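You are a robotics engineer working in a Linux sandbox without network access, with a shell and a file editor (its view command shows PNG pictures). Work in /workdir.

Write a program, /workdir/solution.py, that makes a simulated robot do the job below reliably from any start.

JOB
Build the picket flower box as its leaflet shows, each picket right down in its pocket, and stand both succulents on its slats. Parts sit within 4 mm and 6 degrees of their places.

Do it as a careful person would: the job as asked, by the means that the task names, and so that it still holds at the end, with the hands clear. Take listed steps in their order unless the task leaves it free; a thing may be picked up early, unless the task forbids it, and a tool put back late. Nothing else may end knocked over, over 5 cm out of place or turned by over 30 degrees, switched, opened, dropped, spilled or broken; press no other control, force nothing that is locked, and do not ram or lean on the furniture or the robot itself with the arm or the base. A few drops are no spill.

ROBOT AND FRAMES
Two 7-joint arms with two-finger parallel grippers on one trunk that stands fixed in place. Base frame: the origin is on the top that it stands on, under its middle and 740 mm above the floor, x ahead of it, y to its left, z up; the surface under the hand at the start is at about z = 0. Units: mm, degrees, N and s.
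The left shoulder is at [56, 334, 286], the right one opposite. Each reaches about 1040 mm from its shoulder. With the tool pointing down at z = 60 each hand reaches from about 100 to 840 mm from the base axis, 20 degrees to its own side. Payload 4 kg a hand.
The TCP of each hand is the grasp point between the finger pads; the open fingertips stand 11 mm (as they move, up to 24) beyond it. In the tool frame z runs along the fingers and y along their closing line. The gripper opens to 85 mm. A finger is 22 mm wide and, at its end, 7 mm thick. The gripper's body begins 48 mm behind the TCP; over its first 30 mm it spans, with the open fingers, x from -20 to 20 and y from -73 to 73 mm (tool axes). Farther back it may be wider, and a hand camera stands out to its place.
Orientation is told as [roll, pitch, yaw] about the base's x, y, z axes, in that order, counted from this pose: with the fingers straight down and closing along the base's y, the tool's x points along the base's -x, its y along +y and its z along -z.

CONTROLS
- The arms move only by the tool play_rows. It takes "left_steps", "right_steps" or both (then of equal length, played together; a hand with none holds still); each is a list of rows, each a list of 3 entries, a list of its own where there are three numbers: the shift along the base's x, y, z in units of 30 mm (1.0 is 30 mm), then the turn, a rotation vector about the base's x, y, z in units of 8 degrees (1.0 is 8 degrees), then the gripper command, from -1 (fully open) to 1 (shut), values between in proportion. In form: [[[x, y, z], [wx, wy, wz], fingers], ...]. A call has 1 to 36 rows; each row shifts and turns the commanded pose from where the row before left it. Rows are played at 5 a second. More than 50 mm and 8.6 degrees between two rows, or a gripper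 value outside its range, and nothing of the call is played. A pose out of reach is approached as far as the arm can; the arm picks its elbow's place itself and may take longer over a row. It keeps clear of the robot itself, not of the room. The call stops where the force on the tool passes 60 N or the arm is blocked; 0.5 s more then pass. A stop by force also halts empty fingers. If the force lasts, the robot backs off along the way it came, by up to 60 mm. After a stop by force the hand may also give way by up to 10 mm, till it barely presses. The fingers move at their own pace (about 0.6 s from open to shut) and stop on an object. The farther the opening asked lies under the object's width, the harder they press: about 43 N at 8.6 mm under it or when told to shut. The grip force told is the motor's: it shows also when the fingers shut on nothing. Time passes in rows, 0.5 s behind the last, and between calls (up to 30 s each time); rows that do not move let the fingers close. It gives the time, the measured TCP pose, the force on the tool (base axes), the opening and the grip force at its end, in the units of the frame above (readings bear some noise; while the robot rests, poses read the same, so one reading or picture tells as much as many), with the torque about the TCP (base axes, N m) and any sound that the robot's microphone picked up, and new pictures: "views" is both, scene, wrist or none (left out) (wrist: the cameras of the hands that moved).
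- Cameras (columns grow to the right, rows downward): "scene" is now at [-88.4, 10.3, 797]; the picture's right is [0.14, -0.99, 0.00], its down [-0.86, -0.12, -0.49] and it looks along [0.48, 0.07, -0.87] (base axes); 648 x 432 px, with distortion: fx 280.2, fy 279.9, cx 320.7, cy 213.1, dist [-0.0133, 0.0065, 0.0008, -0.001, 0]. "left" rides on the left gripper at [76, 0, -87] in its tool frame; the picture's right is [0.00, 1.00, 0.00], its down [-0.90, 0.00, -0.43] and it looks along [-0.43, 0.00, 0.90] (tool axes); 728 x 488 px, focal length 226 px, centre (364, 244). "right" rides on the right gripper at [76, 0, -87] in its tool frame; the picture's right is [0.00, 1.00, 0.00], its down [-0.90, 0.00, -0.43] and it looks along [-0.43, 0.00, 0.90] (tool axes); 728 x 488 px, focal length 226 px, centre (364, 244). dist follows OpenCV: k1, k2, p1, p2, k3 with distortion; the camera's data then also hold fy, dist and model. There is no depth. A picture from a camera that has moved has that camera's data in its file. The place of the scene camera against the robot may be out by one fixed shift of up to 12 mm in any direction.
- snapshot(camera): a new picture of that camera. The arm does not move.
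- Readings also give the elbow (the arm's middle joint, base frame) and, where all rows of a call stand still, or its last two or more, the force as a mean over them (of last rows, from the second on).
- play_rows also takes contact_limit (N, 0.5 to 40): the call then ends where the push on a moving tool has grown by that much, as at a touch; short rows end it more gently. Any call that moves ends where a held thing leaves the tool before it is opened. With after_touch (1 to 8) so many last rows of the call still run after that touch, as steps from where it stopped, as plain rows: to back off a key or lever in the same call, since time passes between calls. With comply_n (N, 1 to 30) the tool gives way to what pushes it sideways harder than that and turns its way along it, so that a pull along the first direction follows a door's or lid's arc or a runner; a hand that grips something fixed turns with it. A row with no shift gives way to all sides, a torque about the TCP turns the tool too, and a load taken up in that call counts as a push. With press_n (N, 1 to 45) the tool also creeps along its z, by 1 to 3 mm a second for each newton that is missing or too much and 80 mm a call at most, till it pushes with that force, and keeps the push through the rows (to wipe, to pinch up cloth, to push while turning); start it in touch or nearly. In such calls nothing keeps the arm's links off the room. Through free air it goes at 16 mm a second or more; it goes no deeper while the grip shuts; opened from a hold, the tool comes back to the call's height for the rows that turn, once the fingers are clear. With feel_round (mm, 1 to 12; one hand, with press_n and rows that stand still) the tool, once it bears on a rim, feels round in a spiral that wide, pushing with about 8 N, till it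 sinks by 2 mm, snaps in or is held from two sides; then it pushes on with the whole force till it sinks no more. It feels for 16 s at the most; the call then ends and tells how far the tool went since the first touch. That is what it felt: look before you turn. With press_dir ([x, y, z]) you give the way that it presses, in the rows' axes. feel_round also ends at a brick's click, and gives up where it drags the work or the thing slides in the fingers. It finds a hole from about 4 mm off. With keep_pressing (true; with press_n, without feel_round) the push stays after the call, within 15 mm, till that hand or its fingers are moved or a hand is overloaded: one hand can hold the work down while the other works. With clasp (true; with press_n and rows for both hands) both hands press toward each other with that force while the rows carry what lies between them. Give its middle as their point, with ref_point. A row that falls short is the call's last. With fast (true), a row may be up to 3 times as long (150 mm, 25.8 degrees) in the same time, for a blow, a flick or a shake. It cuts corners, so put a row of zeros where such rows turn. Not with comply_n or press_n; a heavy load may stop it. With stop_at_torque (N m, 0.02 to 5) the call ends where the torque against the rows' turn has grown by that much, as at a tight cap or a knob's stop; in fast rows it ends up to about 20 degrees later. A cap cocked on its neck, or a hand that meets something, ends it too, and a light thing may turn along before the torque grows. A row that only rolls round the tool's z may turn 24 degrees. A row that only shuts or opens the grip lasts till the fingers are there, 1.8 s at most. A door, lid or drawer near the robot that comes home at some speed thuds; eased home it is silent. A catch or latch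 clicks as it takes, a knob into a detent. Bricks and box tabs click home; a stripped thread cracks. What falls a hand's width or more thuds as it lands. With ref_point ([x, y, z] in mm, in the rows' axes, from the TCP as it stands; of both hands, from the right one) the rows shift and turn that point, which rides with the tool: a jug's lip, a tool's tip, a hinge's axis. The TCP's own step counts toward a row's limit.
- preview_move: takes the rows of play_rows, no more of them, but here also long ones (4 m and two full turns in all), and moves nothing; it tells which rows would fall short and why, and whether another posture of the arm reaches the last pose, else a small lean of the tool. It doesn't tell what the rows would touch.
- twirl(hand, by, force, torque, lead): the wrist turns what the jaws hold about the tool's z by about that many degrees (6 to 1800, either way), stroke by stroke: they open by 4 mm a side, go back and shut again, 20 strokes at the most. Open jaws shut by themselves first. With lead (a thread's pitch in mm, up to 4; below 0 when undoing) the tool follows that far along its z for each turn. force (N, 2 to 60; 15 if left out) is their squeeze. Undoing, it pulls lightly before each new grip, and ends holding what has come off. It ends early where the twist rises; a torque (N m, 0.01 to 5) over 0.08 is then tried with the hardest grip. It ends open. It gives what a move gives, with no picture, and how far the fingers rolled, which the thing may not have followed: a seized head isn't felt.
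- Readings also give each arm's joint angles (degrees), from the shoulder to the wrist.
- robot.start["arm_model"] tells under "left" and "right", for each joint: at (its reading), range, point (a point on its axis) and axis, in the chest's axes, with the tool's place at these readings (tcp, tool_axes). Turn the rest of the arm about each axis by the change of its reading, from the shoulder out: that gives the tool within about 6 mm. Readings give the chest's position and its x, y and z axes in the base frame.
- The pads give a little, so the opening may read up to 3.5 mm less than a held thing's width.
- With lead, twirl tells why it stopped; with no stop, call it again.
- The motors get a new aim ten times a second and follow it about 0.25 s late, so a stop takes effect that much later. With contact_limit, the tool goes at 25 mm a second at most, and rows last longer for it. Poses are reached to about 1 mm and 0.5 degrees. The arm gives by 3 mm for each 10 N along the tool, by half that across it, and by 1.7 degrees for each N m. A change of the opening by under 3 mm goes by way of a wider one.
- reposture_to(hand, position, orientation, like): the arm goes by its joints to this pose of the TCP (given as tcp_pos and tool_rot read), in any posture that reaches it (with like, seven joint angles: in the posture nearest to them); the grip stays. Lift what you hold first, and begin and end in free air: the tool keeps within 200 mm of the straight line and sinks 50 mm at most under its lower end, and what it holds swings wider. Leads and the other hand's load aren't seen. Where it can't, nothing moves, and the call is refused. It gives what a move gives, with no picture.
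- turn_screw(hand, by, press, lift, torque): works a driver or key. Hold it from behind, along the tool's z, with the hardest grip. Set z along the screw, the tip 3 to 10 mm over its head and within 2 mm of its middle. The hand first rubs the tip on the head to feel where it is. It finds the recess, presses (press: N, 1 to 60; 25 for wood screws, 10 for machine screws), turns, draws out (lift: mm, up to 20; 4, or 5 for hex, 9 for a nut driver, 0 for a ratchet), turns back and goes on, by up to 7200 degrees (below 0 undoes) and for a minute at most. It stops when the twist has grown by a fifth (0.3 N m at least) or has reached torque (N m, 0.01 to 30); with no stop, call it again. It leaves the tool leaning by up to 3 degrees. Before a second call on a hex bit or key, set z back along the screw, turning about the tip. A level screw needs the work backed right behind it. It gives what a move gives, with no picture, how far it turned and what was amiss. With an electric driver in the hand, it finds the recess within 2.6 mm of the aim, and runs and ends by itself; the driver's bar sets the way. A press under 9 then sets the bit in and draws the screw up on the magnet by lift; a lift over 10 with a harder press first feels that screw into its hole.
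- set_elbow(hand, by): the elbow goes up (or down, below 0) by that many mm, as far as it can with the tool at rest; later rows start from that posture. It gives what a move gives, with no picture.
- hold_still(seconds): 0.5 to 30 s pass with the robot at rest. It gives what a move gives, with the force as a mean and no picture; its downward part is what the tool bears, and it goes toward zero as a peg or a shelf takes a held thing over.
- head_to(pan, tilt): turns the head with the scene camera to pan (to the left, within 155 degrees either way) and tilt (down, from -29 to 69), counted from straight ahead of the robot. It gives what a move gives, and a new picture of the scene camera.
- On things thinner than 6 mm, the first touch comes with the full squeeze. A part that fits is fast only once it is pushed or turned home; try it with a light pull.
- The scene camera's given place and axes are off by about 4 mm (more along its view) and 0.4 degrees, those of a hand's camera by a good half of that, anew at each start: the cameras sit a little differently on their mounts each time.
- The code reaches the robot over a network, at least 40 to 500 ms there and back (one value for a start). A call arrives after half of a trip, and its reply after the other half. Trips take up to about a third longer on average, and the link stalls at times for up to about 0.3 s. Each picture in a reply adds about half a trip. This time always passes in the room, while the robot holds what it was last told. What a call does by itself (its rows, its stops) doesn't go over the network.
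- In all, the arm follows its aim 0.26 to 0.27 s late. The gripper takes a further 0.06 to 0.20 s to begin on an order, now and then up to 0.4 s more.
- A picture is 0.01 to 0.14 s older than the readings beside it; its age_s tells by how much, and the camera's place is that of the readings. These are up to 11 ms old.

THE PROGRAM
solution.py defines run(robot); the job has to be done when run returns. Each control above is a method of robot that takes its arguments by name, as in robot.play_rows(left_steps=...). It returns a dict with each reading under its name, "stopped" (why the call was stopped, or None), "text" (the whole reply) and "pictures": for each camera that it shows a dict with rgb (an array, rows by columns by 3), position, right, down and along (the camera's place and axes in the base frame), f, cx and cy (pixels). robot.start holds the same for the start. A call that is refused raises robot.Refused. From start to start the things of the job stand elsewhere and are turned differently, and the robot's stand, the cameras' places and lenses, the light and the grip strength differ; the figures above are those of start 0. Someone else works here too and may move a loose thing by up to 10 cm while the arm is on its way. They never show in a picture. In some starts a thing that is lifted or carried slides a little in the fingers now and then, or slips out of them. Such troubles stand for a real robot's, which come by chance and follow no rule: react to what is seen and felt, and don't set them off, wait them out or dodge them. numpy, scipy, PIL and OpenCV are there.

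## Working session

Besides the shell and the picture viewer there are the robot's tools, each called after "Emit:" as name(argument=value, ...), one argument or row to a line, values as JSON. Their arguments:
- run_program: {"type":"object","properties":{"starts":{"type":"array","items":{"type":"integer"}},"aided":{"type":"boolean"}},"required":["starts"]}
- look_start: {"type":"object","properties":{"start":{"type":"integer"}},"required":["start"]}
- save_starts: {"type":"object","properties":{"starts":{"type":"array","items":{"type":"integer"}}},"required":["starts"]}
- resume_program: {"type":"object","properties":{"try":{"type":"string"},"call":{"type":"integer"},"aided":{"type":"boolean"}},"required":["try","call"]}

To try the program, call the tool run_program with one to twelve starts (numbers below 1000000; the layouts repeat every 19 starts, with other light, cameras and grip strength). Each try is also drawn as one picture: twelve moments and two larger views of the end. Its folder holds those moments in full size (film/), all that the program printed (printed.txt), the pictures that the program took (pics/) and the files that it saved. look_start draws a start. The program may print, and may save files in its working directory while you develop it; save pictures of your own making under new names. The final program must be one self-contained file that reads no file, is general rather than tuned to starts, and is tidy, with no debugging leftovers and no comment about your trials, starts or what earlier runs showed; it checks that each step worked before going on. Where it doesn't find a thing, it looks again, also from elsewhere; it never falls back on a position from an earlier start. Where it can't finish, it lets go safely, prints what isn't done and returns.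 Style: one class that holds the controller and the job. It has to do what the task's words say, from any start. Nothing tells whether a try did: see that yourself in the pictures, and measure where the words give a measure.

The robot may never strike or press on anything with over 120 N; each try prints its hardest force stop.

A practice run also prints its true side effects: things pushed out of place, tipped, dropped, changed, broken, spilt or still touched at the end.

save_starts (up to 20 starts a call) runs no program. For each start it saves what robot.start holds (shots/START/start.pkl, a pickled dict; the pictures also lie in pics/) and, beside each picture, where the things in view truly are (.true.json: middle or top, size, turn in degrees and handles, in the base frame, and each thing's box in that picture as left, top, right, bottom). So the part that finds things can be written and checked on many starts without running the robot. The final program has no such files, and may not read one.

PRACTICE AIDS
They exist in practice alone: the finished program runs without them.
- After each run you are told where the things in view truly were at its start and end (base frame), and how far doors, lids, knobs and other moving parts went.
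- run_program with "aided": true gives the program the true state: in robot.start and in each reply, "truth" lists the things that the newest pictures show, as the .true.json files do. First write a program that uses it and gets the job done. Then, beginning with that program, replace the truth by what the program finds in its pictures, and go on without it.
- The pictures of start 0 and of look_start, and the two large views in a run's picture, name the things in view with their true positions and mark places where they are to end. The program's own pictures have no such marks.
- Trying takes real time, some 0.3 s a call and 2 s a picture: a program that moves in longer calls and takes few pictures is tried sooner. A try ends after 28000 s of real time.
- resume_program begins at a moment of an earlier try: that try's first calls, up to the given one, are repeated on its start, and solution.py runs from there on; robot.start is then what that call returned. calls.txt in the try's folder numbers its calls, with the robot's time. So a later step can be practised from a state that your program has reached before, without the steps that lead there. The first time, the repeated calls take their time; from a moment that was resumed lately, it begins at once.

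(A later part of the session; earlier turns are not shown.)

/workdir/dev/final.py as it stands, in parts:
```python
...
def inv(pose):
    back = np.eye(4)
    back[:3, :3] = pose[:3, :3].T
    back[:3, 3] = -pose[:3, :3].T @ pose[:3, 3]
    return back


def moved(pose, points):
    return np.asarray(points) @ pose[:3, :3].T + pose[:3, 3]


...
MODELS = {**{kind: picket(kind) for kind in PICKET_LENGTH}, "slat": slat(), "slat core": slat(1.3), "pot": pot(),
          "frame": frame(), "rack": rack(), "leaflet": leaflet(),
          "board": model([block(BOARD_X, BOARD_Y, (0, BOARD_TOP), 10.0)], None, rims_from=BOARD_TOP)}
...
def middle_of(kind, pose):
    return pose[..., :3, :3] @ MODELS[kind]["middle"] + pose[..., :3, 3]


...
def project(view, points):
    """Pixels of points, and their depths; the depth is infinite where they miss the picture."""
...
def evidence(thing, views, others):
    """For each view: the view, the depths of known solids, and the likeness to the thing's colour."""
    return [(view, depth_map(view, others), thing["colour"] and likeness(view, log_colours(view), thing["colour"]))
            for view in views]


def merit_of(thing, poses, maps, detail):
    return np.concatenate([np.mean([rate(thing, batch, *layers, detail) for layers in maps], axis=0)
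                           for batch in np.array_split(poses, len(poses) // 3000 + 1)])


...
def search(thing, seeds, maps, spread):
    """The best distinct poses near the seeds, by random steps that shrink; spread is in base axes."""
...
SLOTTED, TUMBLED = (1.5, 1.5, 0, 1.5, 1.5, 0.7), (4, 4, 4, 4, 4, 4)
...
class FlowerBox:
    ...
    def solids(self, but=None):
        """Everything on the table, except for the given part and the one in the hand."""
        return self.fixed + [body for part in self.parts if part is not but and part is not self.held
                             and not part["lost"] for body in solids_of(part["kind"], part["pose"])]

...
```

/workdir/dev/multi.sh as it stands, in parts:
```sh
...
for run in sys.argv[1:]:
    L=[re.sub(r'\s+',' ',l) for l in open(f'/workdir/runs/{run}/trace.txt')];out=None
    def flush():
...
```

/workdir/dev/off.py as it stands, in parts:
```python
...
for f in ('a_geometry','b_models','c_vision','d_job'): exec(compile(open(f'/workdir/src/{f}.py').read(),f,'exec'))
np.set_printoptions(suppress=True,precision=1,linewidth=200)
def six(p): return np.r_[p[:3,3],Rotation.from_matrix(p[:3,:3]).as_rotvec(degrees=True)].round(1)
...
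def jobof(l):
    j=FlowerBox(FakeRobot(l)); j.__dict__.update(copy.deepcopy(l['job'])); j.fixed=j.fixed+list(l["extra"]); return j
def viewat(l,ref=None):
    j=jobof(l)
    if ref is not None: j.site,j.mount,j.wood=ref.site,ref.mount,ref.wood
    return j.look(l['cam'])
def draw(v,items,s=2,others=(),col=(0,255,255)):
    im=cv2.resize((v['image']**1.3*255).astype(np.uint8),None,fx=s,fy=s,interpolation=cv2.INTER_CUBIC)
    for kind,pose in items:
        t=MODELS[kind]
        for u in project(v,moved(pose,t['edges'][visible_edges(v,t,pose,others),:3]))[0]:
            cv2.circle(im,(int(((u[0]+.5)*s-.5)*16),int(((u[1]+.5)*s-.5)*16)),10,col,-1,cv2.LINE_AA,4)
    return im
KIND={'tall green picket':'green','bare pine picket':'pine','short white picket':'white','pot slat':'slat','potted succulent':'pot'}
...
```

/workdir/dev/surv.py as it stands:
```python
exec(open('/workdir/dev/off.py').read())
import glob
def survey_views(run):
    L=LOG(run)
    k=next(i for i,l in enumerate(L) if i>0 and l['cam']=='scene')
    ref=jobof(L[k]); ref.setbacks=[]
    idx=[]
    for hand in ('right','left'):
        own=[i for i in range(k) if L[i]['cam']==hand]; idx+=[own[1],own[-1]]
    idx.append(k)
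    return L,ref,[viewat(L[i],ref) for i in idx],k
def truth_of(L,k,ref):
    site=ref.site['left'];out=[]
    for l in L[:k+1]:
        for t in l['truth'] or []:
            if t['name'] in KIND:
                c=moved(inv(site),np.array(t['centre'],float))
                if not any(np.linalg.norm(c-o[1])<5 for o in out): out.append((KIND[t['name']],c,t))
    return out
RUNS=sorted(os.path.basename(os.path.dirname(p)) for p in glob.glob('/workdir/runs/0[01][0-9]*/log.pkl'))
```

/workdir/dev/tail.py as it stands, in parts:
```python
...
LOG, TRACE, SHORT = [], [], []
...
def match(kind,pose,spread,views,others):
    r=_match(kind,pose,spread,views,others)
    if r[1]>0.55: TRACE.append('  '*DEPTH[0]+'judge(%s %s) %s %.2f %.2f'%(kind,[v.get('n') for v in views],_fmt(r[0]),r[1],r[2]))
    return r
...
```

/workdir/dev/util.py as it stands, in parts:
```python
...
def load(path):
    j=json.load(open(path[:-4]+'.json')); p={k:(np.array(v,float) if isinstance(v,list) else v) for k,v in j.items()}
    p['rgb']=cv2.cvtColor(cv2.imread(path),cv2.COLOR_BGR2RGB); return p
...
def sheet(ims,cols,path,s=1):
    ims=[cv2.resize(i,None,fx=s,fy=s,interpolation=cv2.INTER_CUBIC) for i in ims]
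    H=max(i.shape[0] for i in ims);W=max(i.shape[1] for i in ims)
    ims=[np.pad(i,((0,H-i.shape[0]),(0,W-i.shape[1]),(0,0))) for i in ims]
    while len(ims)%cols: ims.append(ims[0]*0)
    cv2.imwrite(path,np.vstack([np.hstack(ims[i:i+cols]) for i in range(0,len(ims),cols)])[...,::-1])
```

```bash
cd /workdir && for r in 013_start20 013_start22 013_start37 013_start28; do echo == $r; grep -E 'DROP|hunt\(|detour\(|drag\(|RAISED|pick\(|put\(|confirm\(' runs/$r/trace.txt | sed -e 's/  */ /g' -e 's/\[ /[/g' -e 's/, seat([^)]*))/)/' -e 's/ grip .* to \[[^]]*\])//' -e 's/, \[view[0-9]*\]//' -e 's/\. / /g' | cut -c1-150 | head -48; done
```

```text
== 013_start20
37 pick(move(left <white [-71.7 -205.5 12 -0.6 -0.9 89.6] S> cost 96) -> True gap 12.0
 41 confirm(<white [-71.7 -205.5 12 -0.6 -0.9 89.6] S>) -> True <white [-70.7 -204 12 0.2 -0.2 90.3] S>
 49 hunt(<white [1 64.4 129.3 5.2 -8.8 25.4] S LOST>) -> None <white [-52.9 16.3 60.5 53.4 80.2 77.1] T> cpu7
 55 detour(<white [-52.9 16.3 60.5 53.4 80.2 77.1] T>) -> None cpu7
 55 drag(<white [-52.9 16.3 60.5 53.4 80.2 77.1] T>) -> None <white [-31.2 28.8 60.5 53.4 80.2 77.1] T LOST>
 62 hunt(<white [-31.2 28.8 60.5 53.4 80.2 77.1] T LOST>) -> None <white [-31.8 29.8 42.9 36.4 61.4 80.4] T> cpu114
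 90 detour(<white [-31.8 29.8 42.9 36.4 61.4 80.4] T>) -> None 
 90 drag(<white [-31.8 29.8 42.9 36.4 61.4 80.4] T>) -> None <white [-44.3 8.2 42.9 36.4 61.4 80.4] T LOST>
 95 hunt(<white [-44.3 8.2 42.9 36.4 61.4 80.4] T LOST>) -> None <white [-29.6 31.8 25.8 -46.2 42.1 -84.5] T> cpu7
 101 pick(move(left <white [-29.6 31.8 25.8 -46.2 42.1 -84.5] T> cost 179) -> True gap 50.3
 106 confirm(<white [-29.6 31.8 25.8 -46.2 42.1 -84.5] T>) -> True <white [-28.8 31.6 25.5 -43.8 43 -81.5] T>
 113 put(left, seat(white [-29.3 98.3 22 ]), [-29.3 98.3 22 -0 -0 -0 ]) -> True 
133 pick(move(right <white [-15.2 -204.4 12 0.2 -0.4 89.5] S> cost 129) -> True gap 11.9
 139 confirm(<white [-15.2 -204.4 12 0.2 -0.4 89.5] S>) -> True <white [-14.1 -204.9 12 -0.7 -0.7 90.4] S>
 148 hunt(<white [-15.6 -203.5 99.3 -0.8 -0.8 90.5] S LOST>) -> None <white [-15 -203.9 12 -0.2 -0.5 89.7] S> cpu12
 154 pick(move(right <white [-15 -203.9 12 -0.2 -0.5 89.7] S> cost 121) -> False gap 30.5
 157 confirm(<white [-15 -203.9 12 -0.2 -0.5 89.7] S>) -> True <white [-15.4 -205.4 12 0.5 -0.2 90.2] S>
 157 pick(move(right <white [44.4 204.6 12 0.2 -0.1 90.3] S> cost 126) -> True gap 12.2
 160 confirm(<white [44.4 204.6 12 0.2 -0.1 90.3] S>) -> True <white [46.7 205 12 -0.3 0.3 90.2] S>
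 164 put(right, seat(white [29.3 -98.3 22 ]), [29.3 -98.3 22 0 -0 -180 ]) -> True 
182 pick(move(right <pine [-12.6 204.5 12 -0.3 0 89.7] S> cost 35) -> True gap 11.9
 186 confirm(<pine [-12.6 204.5 12 -0.3 0 89.7] S>) -> True <pine [-13.4 204.7 12 0.5 0.9 90 ] S>
195 fill(seat(pine [68.8 -58.6 22 ])) RAISED a pine picket could not be put in its place
 195 hunt(<pine [64.5 99.3 133.3 0.5 0.6 90.2] S LOST>) -> None <pine [-41.6 -59.5 78.9 -72.6 -52.1 -61.9] T> cpu19
 204 pick(move(right <pine [-41.6 -59.5 78.9 -72.6 -52.1 -61.9] T> cost 184) RAISED the fingers did not close on the part
 207 confirm(<pine [-41.6 -59.5 78.9 -72.6 -52.1 -61.9] T>) -> True <pine [-43 -58.4 80.3 -72.6 -52.6 -63.1] T>
 214 hunt(<pine [-43 -58.4 80.3 -72.6 -52.6 -63.1] T LOST>) -> None <pine [65.3 66.6 81.2 34.5 -77.2 93.3] T> cpu9
 220 detour(<pine [65.3 66.6 81.2 34.5 -77.2 93.3] T>) -> None 
 220 drag(<pine [65.3 66.6 81.2 34.5 -77.2 93.3] T>) -> None <pine [87 79.1 81.2 34.5 -77.2 93.3] T LOST>
 224 hunt(<pine [87 79.1 81.2 34.5 -77.2 93.3] T LOST>) -> None <pine [-47.8 -56.6 66.3 -60.9 67.8 75.6] T> cpu10
 230 detour(<pine [-47.8 -56.6 66.3 -60.9 67.8 75.6] T>) -> None 
 230 drag(<pine [-47.8 -56.6 66.3 -60.9 67.8 75.6] T>) -> None <pine [-86.8 -34.1 66.3 -60.9 67.8 75.6] T LOST>
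 234 hunt(<pine [-86.8 -34.1 66.3 -60.9 67.8 75.6] T LOST>) -> None <pine [-77.6 171.5 72.7 -130 5.5 -118.8] T> cpu9
 240 detour(<pine [-77.6 171.5 72.7 -130 5.5 -118.8] T>) -> move(left <pine [-77.6 171.5 72.7 -130 5.5 -118.8] T> cost 187 
 240 pick(move(left <pine [-77.6 171.5 72.7 -130 5.5 -118.8] T> cost 187) RAISED the fingers did not close on the part
 245 confirm(<pine [-77.6 171.5 72.7 -130 5.5 -118.8] T>) -> True <pine [-76.6 172.2 72 -130.2 4.5 -119.7] T>
 252 hunt(<pine [-76.6 172.2 72 -130.2 4.5 -119.7] T LOST>) -> None <pine [72.8 258 35.2 32.7 -46.9 95.9] T> cpu7
 258 pick(move(left <pine [72.8 258 35.2 32.7 -46.9 95.9] T> cost 115) -> False gap 20.6
 261 confirm(<pine [72.8 258 35.2 32.7 -46.9 95.9] T>) -> False <pine [72.8 258 35.2 32.7 -46.9 95.9] T LOST>
 261 hunt(<pine [72.8 258 35.2 32.7 -46.9 95.9] T LOST>) -> None <pine [86.9 129.6 56 -62.8 -66.8 -61.1] T> cpu7
 267 detour(<pine [86.9 129.6 56 -62.8 -66.8 -61.1] T>) -> None 
 267 drag(<pine [86.9 129.6 56 -62.8 -66.8 -61.1] T>) RAISED the arm fell short of its aim
 273 detour(<pine [86.9 129.6 56 -62.8 -66.8 -61.1] T>) -> None 
 273 drag(<pine [86.9 129.6 56 -62.8 -66.8 -61.1] T>) -> None <pine [48 152.1 56 -62.8 -66.8 -61.1] T LOST>
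 277 hunt(<pine [48 152.1 56 -62.8 -66.8 -61.1] T LOST>) -> None <pine [61.1 150 81.5 -107.7 12.4 8.5] T> cpu8
 283 detour(<pine [61.1 150 81.5 -107.7 12.4 8.5] T>) -> None cpu5
 283 drag(<pine [61.1 150 81.5 -107.7 12.4 8.5] T>) -> None <pine [39.4 162.5 81.5 -107.7 12.4 8.5] T LOST>
 287 hunt(<pine [39.4 162.5 81.5 -107.7 12.4 8.5] T LOST>) -> None <pine [65.4 144.4 45.3 -91.9 0.6 3.1] T> cpu9
== 013_start22
38 pick(move(left <white [-70.9 -204.5 12 -0 -0.9 90.2] S> cost 53) -> True gap 12.2
 42 confirm(<white [-70.9 -204.5 12 -0 -0.9 90.2] S>) -> True <white [-70.5 -204.3 12 0.2 -0.1 90.3] S>
 50 hunt(<white [-10.1 -47.4 137.5 0.2 0.1 48.4] S LOST>) RAISED a white picket was not found
 97 pick(move(left <white [44.1 204.2 12 0.4 -0.2 90.1] S> cost 113) -> True gap 11.9
 100 confirm(<white [44.1 204.2 12 0.4 -0.2 90.1] S>) -> True <white [44.4 204.8 12 -0.1 0.1 90 ] S>
 104 put(left, seat(white [-29.3 98.3 22 ]), [-29.3 98.3 22 -0 0 -180 ]) -> True 
120 pick(move(right <white [-13.3 -205.1 12 -0.4 -0.2 89.5] S> cost 111) -> False gap 21.0
 125 confirm(<white [-13.3 -205.1 12 -0.4 -0.2 89.5] S>) -> True <white [-13.5 -205.3 12 0.6 -0.4 90.1] S>
 125 pick(move(right <white [-13.5 -205.3 12 0.6 -0.4 90.1] S> cost 116) -> True gap 11.9
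 128 confirm(<white [-13.5 -205.3 12 0.6 -0.4 90.1] S>) -> True <white [-13.2 -205 12 0.1 0.1 90.1] S>
 134 put(right, seat(white [29.3 -98.3 22 ]), [29.3 -98.3 22 -0 -0 -0 ]) -> True 
153 pick(move(right <pine [44.1 -204.7 12 0 0 90.3] S> cost 42) -> True gap 12.1
 156 confirm(<pine [44.1 -204.7 12 0 0 90.3] S>) -> True <pine [44.9 -204.6 12 0.2 -0.4 89.9] S>
 163 hunt(<pine [44.4 -204.8 109.8 0 -0.3 89.8] S LOST>) -> None <pine [44.4 -205.8 12 -0.6 -0 90.3] S> cpu8
 169 pick(move(right <pine [44.4 -205.8 12 -0.6 -0 90.3] S> cost 40) -> True gap 12.0
 172 confirm(<pine [44.4 -205.8 12 -0.6 -0 90.3] S>) -> True <pine [43.9 -204.4 12 0.2 -0.4 89.7] S>
 177 put(right, seat(pine [68.8 -58.6 22 ]), [68.8 -58.6 22 -0 0 -90 ]) -> True 
== 013_start37
37 pick(move(left <white [-71.7 -204.3 12 0.4 -0.1 90.1] S> cost 45) -> True gap 11.9
 41 confirm(<white [-71.7 -204.3 12 0.4 -0.1 90.1] S>) -> True <white [-71.1 -204.8 12 0.6 -0.1 90.1] S>
 48 hunt(<white [-40.4 -152.6 149.1 0.4 -0.2 104.6] S LOST>) -> None <white [-50.6 -93.4 118.2 98.3 97.9 -43.7] T> cpu8
 56 detour(<white [-50.6 -93.4 118.2 98.3 97.9 -43.7] T>) -> None 
 56 drag(<white [-50.6 -93.4 118.2 98.3 97.9 -43.7] T>) RAISED the arm fell short of its aim
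 62 detour(<white [-50.6 -93.4 118.2 98.3 97.9 -43.7] T>) -> None 
 62 drag(<white [-50.6 -93.4 118.2 98.3 97.9 -43.7] T>) -> None <white [-63.1 -71.7 118.2 98.3 97.9 -43.7] T LOST>
 67 hunt(<white [-63.1 -71.7 118.2 98.3 97.9 -43.7] T LOST>) -> None <white [-46.5 -189.4 49.3 -53.6 45 85 ] T> cpu132
 97 pick(move(right <white [-46.5 -189.4 49.3 -53.6 45 85 ] T> cost 110) -> False gap 29.7
 101 confirm(<white [-46.5 -189.4 49.3 -53.6 45 85 ] T>) -> False <white [-46.5 -189.4 49.3 -53.6 45 85 ] T LOST>
 101 hunt(<white [-46.5 -189.4 49.3 -53.6 45 85 ] T LOST>) -> None <white [-50 -194.6 60.9 -49.9 -57.1 -75 ] T> cpu163
 132 pick(move(right <white [-50 -194.6 60.9 -49.9 -57.1 -75 ] T> cost 133) -> False gap 30.2
 135 confirm(<white [-50 -194.6 60.9 -49.9 -57.1 -75 ] T>) -> False <white [-50 -194.6 60.9 -49.9 -57.1 -75 ] T LOST>
 135 hunt(<white [-50 -194.6 60.9 -49.9 -57.1 -75 ] T LOST>) -> None <white [-50 -194.3 60.8 -50.1 -57.3 -74.9] T> cpu152
 165 pick(move(left <white [-50 -194.3 60.8 -50.1 -57.3 -74.9] T> cost 139) -> True gap 12.0
 170 confirm(<white [-50 -194.3 60.8 -50.1 -57.3 -74.9] T>) -> True <white [-50 -194.6 59.7 -49.8 -56.4 -75.1] T>
 175 put(left, seat(white [-29.3 98.3 22 ]), [-29.3 98.3 22 0 0 -0 ]) -> True 
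191 pick(move(left <white [45.4 204.7 12 -0.4 -0.7 90.2] S> cost 112) -> True gap 11.9
 194 confirm(<white [45.4 204.7 12 -0.4 -0.7 90.2] S>) -> True <white [44.7 205.4 12 -0.6 -0.2 90 ] S>
202 fill(seat(white [29.3 -98.3 22 ])) RAISED a white picket could not be put in its place
 202 hunt(<white [54 -71.8 116.7 -7.5 1.8 163.2] S LOST>) -> None <white [1 -36.3 28.2 11.5 117.9 118 ] T> cpu10
 208 detour(<white [1 -36.3 28.2 11.5 117.9 118 ] T>) -> None 
 208 drag(<white [1 -36.3 28.2 11.5 117.9 118 ] T>) -> None <white [-11.5 -57.9 28.2 11.5 117.9 118 ] T LOST>
 213 hunt(<white [-11.5 -57.9 28.2 11.5 117.9 118 ] T LOST>) -> None <white [-11.3 -57.4 23.7 -81.6 8.4 -14.9] T> cpu7
 219 detour(<white [-11.3 -57.4 23.7 -81.6 8.4 -14.9] T>) -> None 
 219 drag(<white [-11.3 -57.4 23.7 -81.6 8.4 -14.9] T>) RAISED the white picket can't be reached
 219 detour(<white [-11.3 -57.4 23.7 -81.6 8.4 -14.9] T>) -> None 
 219 drag(<white [-11.3 -57.4 23.7 -81.6 8.4 -14.9] T>) RAISED the white picket can't be reached
 219 detour(<white [-11.3 -57.4 23.7 -81.6 8.4 -14.9] T>) -> None 
 219 drag(<white [-11.3 -57.4 23.7 -81.6 8.4 -14.9] T>) RAISED the white picket can't be reached
 219 detour(<white [-11.3 -57.4 23.7 -81.6 8.4 -14.9] T>) -> None 
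 219 drag(<white [-11.3 -57.4 23.7 -81.6 8.4 -14.9] T>) RAISED the white picket can't be reached
 219 detour(<white [-11.3 -57.4 23.7 -81.6 8.4 -14.9] T>) -> None 
 219 drag(<white [-11.3 -57.4 23.7 -81.6 8.4 -14.9] T>) RAISED the white picket can't be reached
 219 detour(<white [-11.3 -57.4 23.7 -81.6 8.4 -14.9] T>) -> None 
 219 drag(<white [-11.3 -57.4 23.7 -81.6 8.4 -14.9] T>) RAISED the white picket can't be reached
 219 detour(<white [-11.3 -57.4 23.7 -81.6 8.4 -14.9] T>) -> None 
 219 drag(<white [-11.3 -57.4 23.7 -81.6 8.4 -14.9] T>) RAISED the white picket can't be reached
 219 detour(<white [-11.3 -57.4 23.7 -81.6 8.4 -14.9] T>) -> None 
 219 drag(<white [-11.3 -57.4 23.7 -81.6 8.4 -14.9] T>) RAISED the white picket can't be reached
 219 detour(<white [-11.3 -57.4 23.7 -81.6 8.4 -14.9] T>) -> None 
 219 drag(<white [-11.3 -57.4 23.7 -81.6 8.4 -14.9] T>) RAISED the white picket can't be reached
 219 detour(<white [-11.3 -57.4 23.7 -81.6 8.4 -14.9] T>) -> None 
 219 drag(<white [-11.3 -57.4 23.7 -81.6 8.4 -14.9] T>) RAISED the white picket can't be reached
 219 detour(<white [-11.3 -57.4 23.7 -81.6 8.4 -14.9] T>) -> None 
 219 drag(<white [-11.3 -57.4 23.7 -81.6 8.4 -14.9] T>) RAISED the white picket can't be reached
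 219 detour(<white [-11.3 -57.4 23.7 -81.6 8.4 -14.9] T>) -> None 
 219 drag(<white [-11.3 -57.4 23.7 -81.6 8.4 -14.9] T>) RAISED the white picket can't be reached
== 013_start28
37 pick(move(left <white [-71.4 -203.7 12 0.5 -0.2 90.1] S> cost 52) -> True gap 11.8
 41 confirm(<white [-71.4 -203.7 12 0.5 -0.2 90.1] S>) -> True <white [-70.3 -204.6 12 -0.2 0.1 90 ] S>
 49 hunt(<white [-9.4 55.7 152 0.2 0.1 160.9] S LOST>) RAISED a white picket was not found
 99 pick(move(left <white [-71.1 204.5 12 -0.5 -0.4 89.8] S> cost 104) -> True gap 11.9
 102 confirm(<white [-71.1 204.5 12 -0.5 -0.4 89.8] S>) -> True <white [-71.9 205.1 12 0 0.3 89.9] S>
 107 put(left, seat(white [-29.3 98.3 22 ]), [-29.3 98.3 22 0 0 -180 ]) -> True 
126 pick(move(right <white [-13.5 -204.7 12 -0 0.4 90 ] S> cost 120) -> True gap 12.0
 131 confirm(<white [-13.5 -204.7 12 -0 0.4 90 ] S>) -> True <white [-12.8 -205.1 12 -0.1 -0 90.1] S>
 143 hunt(<white [27.2 -140.9 99.2 -0.2 -0.5 2.4] S LOST>) -> None <white [1.9 -142.3 37 126 2.8 -126 ] L> cpu10
 149 pick(move(right <white [44 204.6 12 -0.3 0.4 90.5] S> cost 125) -> True gap 11.9
 152 confirm(<white [44 204.6 12 -0.3 0.4 90.5] S>) -> True <white [44.1 205 12 -0.1 0.3 89.9] S>
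 157 put(right, seat(white [29.3 -98.3 22 ]), [29.3 -98.3 22 -0 -0 -180 ]) -> True 
177 pick(move(right <pine [45 -204.8 12 -0 0.1 89.8] S> cost 35) -> True gap 12.0
 180 confirm(<pine [45 -204.8 12 -0 0.1 89.8] S>) -> True <pine [44.3 -205.8 12 0.1 0.4 90 ] S>
 186 hunt(<pine [96 -87.9 156.1 -0 0.3 90 ] S LOST>) -> None <pine [56.9 -152.4 107 141.2 -9.9 -93.3] T> cpu9
 192 detour(<pine [56.9 -152.4 107 141.2 -9.9 -93.3] T>) -> None 
 192 drag(<pine [56.9 -152.4 107 141.2 -9.9 -93.3] T>) -> None <pine [31.9 -152.4 107 141.2 -9.9 -93.3] T LOST>
 196 hunt(<pine [31.9 -152.4 107 141.2 -9.9 -93.3] T LOST>) -> None <pine [-69.8 -194.1 12 0 0 84.3] L> cpu8
 202 pick(move(right <pine [-13.4 204.5 12 -0.5 0.1 89.6] S> cost 37) -> True gap 12.0
 205 confirm(<pine [-13.4 204.5 12 -0.5 0.1 89.6] S>) -> True <pine [-12.5 204.4 12 -0.8 -0.2 89.9] S>
 210 put(right, seat(pine [68.8 -58.6 22 ]), [68.8 -58.6 22 0 0 90 ]) -> True 
```

```bash
cd /workdir && cat > dev/hunts.py <<'E'
exec(open('/workdir/dev/surv.py').read())
import re
def collect(runs):
    H=[]
    for run in runs:
        T=[re.sub(r'\s+',' ',l) for l in open(f'/workdir/runs/{run}/trace.txt')];L=None
        for i,t in enumerate(T):
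            m=re.match(r' ?(\d+) hunt\(<(\w+)',t)
            if not m: continue
            if L is None: L=LOG(run)
            call=int(m.group(1));kind=m.group(2);idx=[]
            for k,l in enumerate(L):
                if l['call']>call and not idx: idx=[k]
            if not idx: continue
            first=L[idx[0]]; lost=[p for p in first['job']['parts'] if p['lost'] and p['kind']==kind]
            if not lost: continue
            for k in range(idx[0]+1,min(idx[0]+5,len(L))):
                q=[p for p in L[k]['job']['parts'] if p['lost'] and p['kind']==kind]
                if q and np.allclose(q[0]['pose'],lost[0]['pose']): idx.append(k)
                else: break
            site=first['job']['site']['left'];tr=[]
            for k in idx:
                for t in L[k]['truth'] or []:
                    if KIND.get(t['name'])==kind:
                        c=moved(inv(site),np.array(t['centre'],float))
                        if all(np.linalg.norm(middle_of(kind,p['pose'])-c)>9 for p in first['job']['parts'] if not p['lost'] and p['kind']==kind) and all(np.linalg.norm(c-o[0])>3 for o in tr): tr.append((c,t['yaw'],t['tilt']))
            if len(idx)>1 and tr: H.append(dict(run=run,call=call,kind=kind,logs=[{**L[k],'truth':None} for k in idx],truth=tr))
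    return H
def setup(h):
    j=jobof(h['logs'][0]);part=[p for p in j.parts if p['lost'] and p['kind']==h['kind']][0]
    return j,part,[viewat(l) for l in h['logs']]
E
cat > /tmp/h1.py <<'E'
exec(open('/workdir/dev/hunts.py').read())
H=collect([r for r in RUNS if int(r[:3])>=11]+['009_start12','009_start18'])
keep=[]
for h in H:
    if not any(k['run']==h['run'] and k['kind']==h['kind'] and np.linalg.norm(k['truth'][0][0]-h['truth'][0][0])<3 and len(k['logs'])>=len(h['logs']) for k in keep): keep.append(h)
pickle.dump(keep,open('/tmp/hunts.pkl','wb'))
for i,h in enumerate(keep): print(i,h['run'],h['call'],h['kind'],len(h['logs']),[(c.round(),y,t) for c,y,t in h['truth']])
E
python /tmp/h1.py | sed 's/array//g; s/  */ /g'
```

```text
0 011_start4 77 slat 2 [(([ 3., 275., 19.]), -3.0, 0)]
1 011_start4 201 pine 2 [(([ 104., -204., 83.]), -90.0, 0)]
2 011_start7 414 pot 2 [(([ 115., -419., 26.]), -162.0, 79)]
3 011_start7 453 pot 2 [(([ -7., -41., 116.]), 147.0, 0)]
4 012_start15 51 slat 2 [(([ 19., -24., 58.]), -86.0, 20)]
5 012_start18 332 white 2 [(([ -16., -205., 70.]), -90.0, 0)]
6 012_start8 50 slat 2 [(([ 17., 287., 19.]), 0.0, 0)]
7 012_start8 71 slat 2 [(([ 38., 309., 19.]), -2.0, 180)]
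8 012_start8 85 slat 2 [(([ 36., 286., 19.]), -11.0, 180)]
9 012_start8 137 slat 2 [(([-27., 333., 19.]), -11.0, 180)]
10 013_start20 49 white 2 [(([ 4., 32., 55.]), -72.0, 60)]
11 013_start20 62 white 5 [(([22., 44., 61.]), -80.0, 56)]
12 013_start20 95 white 2 [(([17., 33., 58.]), -89.0, 56)]
13 013_start20 148 white 2 [(([ -14., -205., 70.]), -90.0, 0)]
14 013_start20 195 pine 3 [(([ 77., 205., 63.]), -79.0, 90)]
15 013_start20 277 pine 2 [(([ 63., 217., 44.]), -178.0, 90)]
16 013_start20 299 pine 2 [(([ 55., 216., 44.]), 180.0, 90)]
17 013_start20 310 pine 2 [(([ 36., 226., 44.]), 180.0, 90)]
18 013_start20 321 pine 2 [(([ 35., 249., 43.]), -180.0, 102)]
19 013_start20 333 pine 2 [(([ 36., 272., 38.]), 180.0, 102)]
20 013_start20 345 pine 4 [(([ 37., 296., 33.]), 180.0, 102)]
21 013_start20 362 pine 2 [(([ 38., 321., 29.]), 178.0, 100)]
22 013_start22 50 white 5 [(([-12., -48., 80.]), -132.0, 0)]
23 013_start22 163 pine 2 [(([ 44., -205., 83.]), -90.0, 0)]
24 013_start28 49 white 5 [(([-8., 55., 80.]), -19.0, 0)]
25 013_start28 143 white 2 [(([-9., 50., 80.]), -7.0, 0), (([ -56., -146., 37.]), 5.0, 90)]
26 013_start28 186 pine 2 [(([166., -86., 18.]), -90.0, 90)]
27 013_start37 48 white 2 [(([ -51., -131., 84.]), -90.0, 65)]
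28 013_start37 67 white 5 [(([ -56., -140., 81.]), -90.0, 70)]
29 013_start37 202 white 2 [(([15., 20., 28.]), -15.0, 90)]
30 013_start37 213 white 2 [(([ 3., -1., 28.]), -15.0, 90)]
31 009_start12 137 green 2 [(([ 56., 143., 97.]), -15.0, 0)]
32 009_start12 318 white 2 [(([ -71., -203., 70.]), -90.0, 0)]
33 009_start18 670 white 2 [(([ 40., -172., 63.]), -90.0, 87), (([ -15., -201., 72.]), -90.0, 6)]
34 009_start18 1333 white 2 [(([ 76., -171., 44.]), 180.0, 70), (([ 45., -174., 74.]), 90.0, 49)]
```

```bash
cd /workdir && cat > /tmp/h2.py <<'E'
exec(open('/workdir/dev/hunts.py').read())
H=pickle.load(open('/tmp/hunts.pkl','rb'))
ims=[]
for i in (11,14,15,19,22,27,28,29):
    h=H[i];j,part,views=setup(h)
    for v in views[:2]:
        c=project(v,h['truth'][0][0])[0]*2.5
        im=draw(v,[],2.5);im=np.pad(im,((200,200),(200,200),(0,0)));x,y=int(c[0])+200,int(c[1])+200
        ims.append(im[y-160:y+160,x-180:x+180])
sheet(ims,4,'/tmp/a.png')
E
python /tmp/h2.py
```

```text
(no output)
```

View /tmp/a.png

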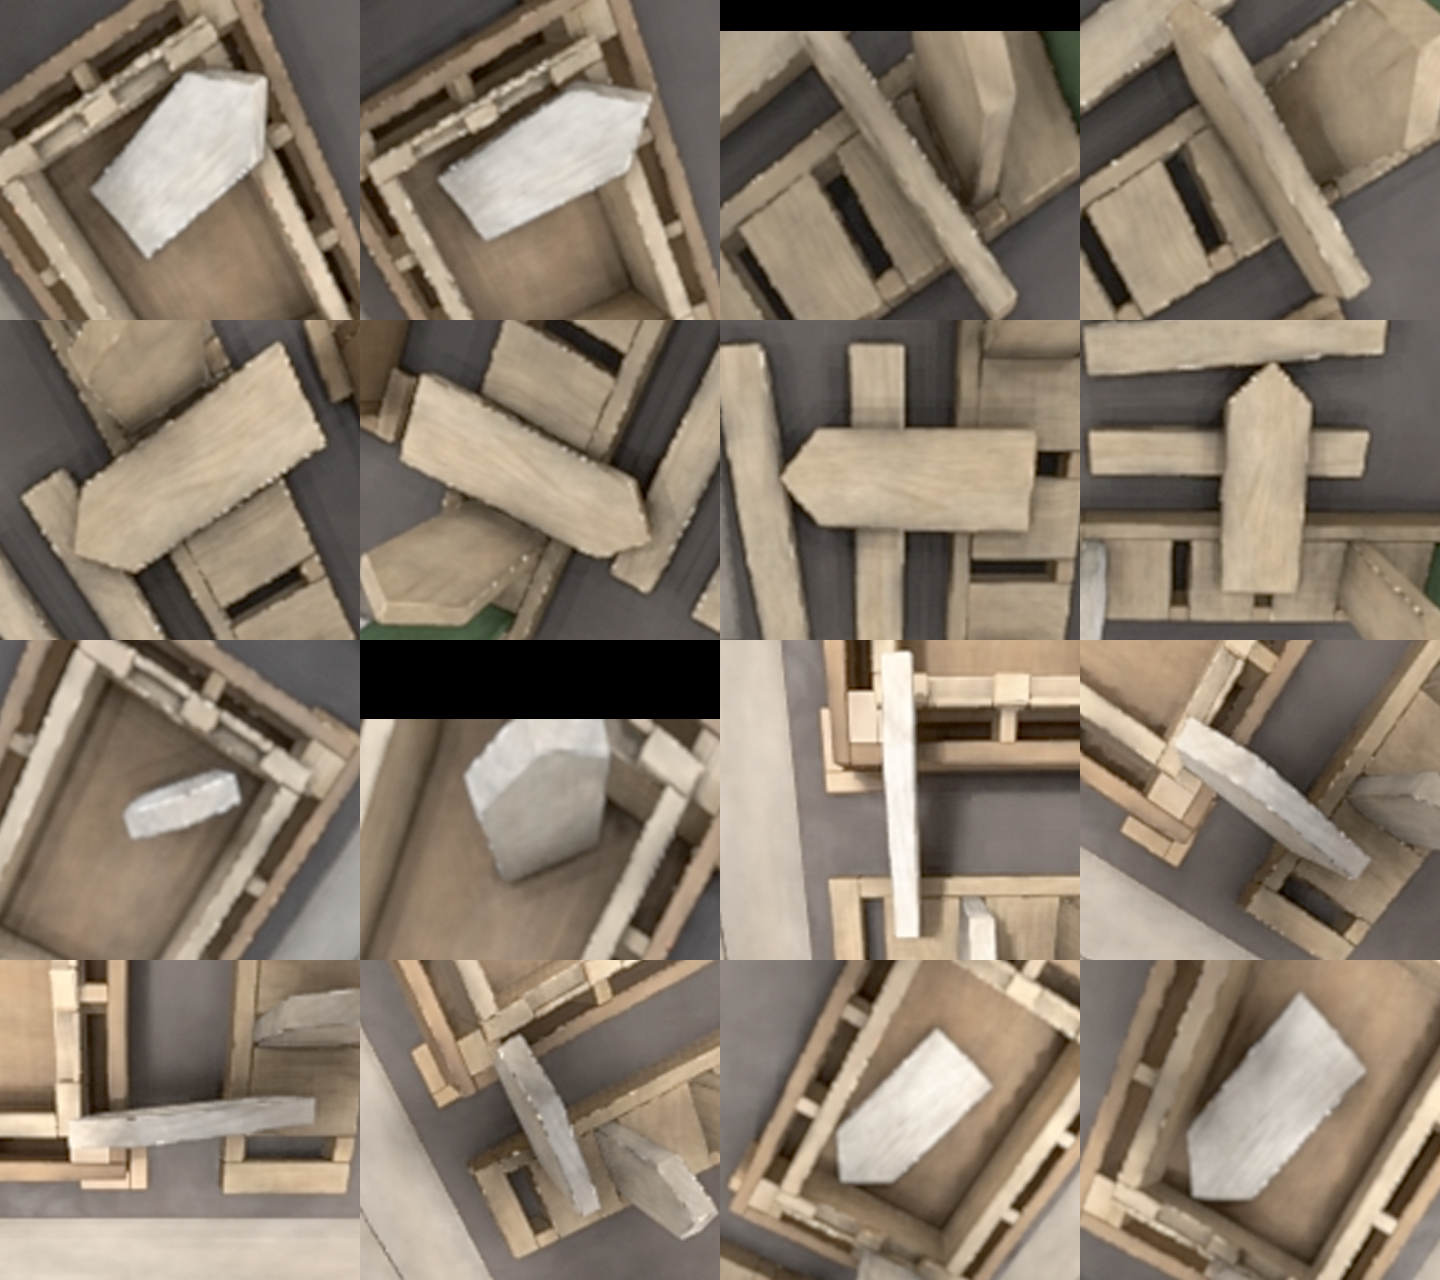

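```bash
cd /workdir && cat > /tmp/h3.py <<'E'
exec(open('/workdir/dev/hunts.py').read())
H=pickle.load(open('/tmp/hunts.pkl','rb'))
def truepose(h):
    j,part,views=setup(h);kind=h['kind'];th=MODELS[kind];others=j.solids(part);maps=evidence(th,views,others)
    c,yaw,tilt=h['truth'][-1]
    seeds=np.tile(np.eye(4),(60000,1,1));seeds[:,:3,:3]=Rotation.random(60000,random_state=1).as_matrix()
    seeds=seeds[np.abs(np.degrees(np.arccos(seeds[:,2,2].clip(-1,1)))-tilt)<8]
    seeds[:,:3,3]=c-middle_of(kind,seeds)
    best=[]
    for s in search(th,seeds,maps,(1.5,1.5,1.5,4,4,4)):
        p,su,t=match(kind,s,TUMBLED,views,others)
        best.append((merit_of(th,p[None],maps,400)[0]+su-0.03*np.linalg.norm(middle_of(kind,p)-c),p,su,t))
    b=max(best,key=lambda b:b[0]);return b[1],b[2],b[3],merit_of(th,b[1][None],maps,400)[0],np.linalg.norm(middle_of(kind,b[1])-c)
for i,h in enumerate(H):
    r=truepose(h);h['pose']=r[0];print(i,h['kind'],len(h['logs']),np.round(r[1:],2),end=' | ' if i%3<2 else '\n',flush=True)
pickle.dump(H,open('/tmp/hunts.pkl','wb'))
E
sed -i 's/precision=1/precision=2/' dev/off.py; time python /tmp/h3.py
```

```text
0 slat 2 [0.93 1.   1.02 1.11] | 1 pine 2 [0.76 1.   0.68 2.74] | 2 pot 2 [0.95 0.99 0.78 0.8 ]
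3 pot 2 [0.97 0.99 0.7  1.29] | 4 slat 2 [0.92 1.   1.02 1.52] | 5 white 2 [0.96 0.91 0.72 3.28]
6 slat 2 [0.96 0.98 1.   1.63] | 7 slat 2 [0.99 0.84 0.89 1.65] | 8 slat 2 [0.94 1.   1.02 0.62]
9 slat 2 [0.95 1.   1.02 1.24] | 10 white 2 [0.93 0.77 0.59 1.26] | 11 white 5 [0.84 0.97 0.93 1.34]
12 white 2 [0.82 0.96 0.95 1.47] | 13 white 2 [0.76 1.   0.62 5.33] | 14 pine 3 [0.82 0.95 0.68 2.69]
15 pine 2 [0.85 0.94 0.92 1.69] | 16 pine 2 [0.88 0.93 0.92 1.52] | 17 pine 2 [0.94 0.92 0.93 0.62]
18 pine 2 [0.94 0.99 1.   1.51] | 19 pine 2 [0.9  0.98 0.97 0.86] | 20 pine 4 [0.83 0.97 0.97 0.63]
21 pine 2 [0.98 0.97 0.96 1.48] | 22 white 5 [0.94 0.83 0.74 0.55] | 23 pine 2 [0.9  0.99 0.79 1.05]
24 white 5 [0.93 0.83 0.66 0.87] | 25 white 2 [0.97 0.87 0.88 1.09] | 26 pine 2 [0.89 0.72 0.69 0.84]
27 white 2 [0.92 0.94 0.88 1.27] | 28 white 5 [0.92 0.95 0.83 0.6 ] | 29 white 2 [0.97 1.   1.04 1.24]
30 white 2 [0.87 1.   1.03 1.05] | 31 green 2 [0.97 1.   0.58 1.08] | 32 white 2 [0.96 1.   0.65 3.25]
33 white 2 [0.97 0.83 0.66 1.51] | 34 white 2 [0.91 0.95 0.88 1.95] | 
real	0m57.408s
user	1m20.689s
sys	0m0.715s
```

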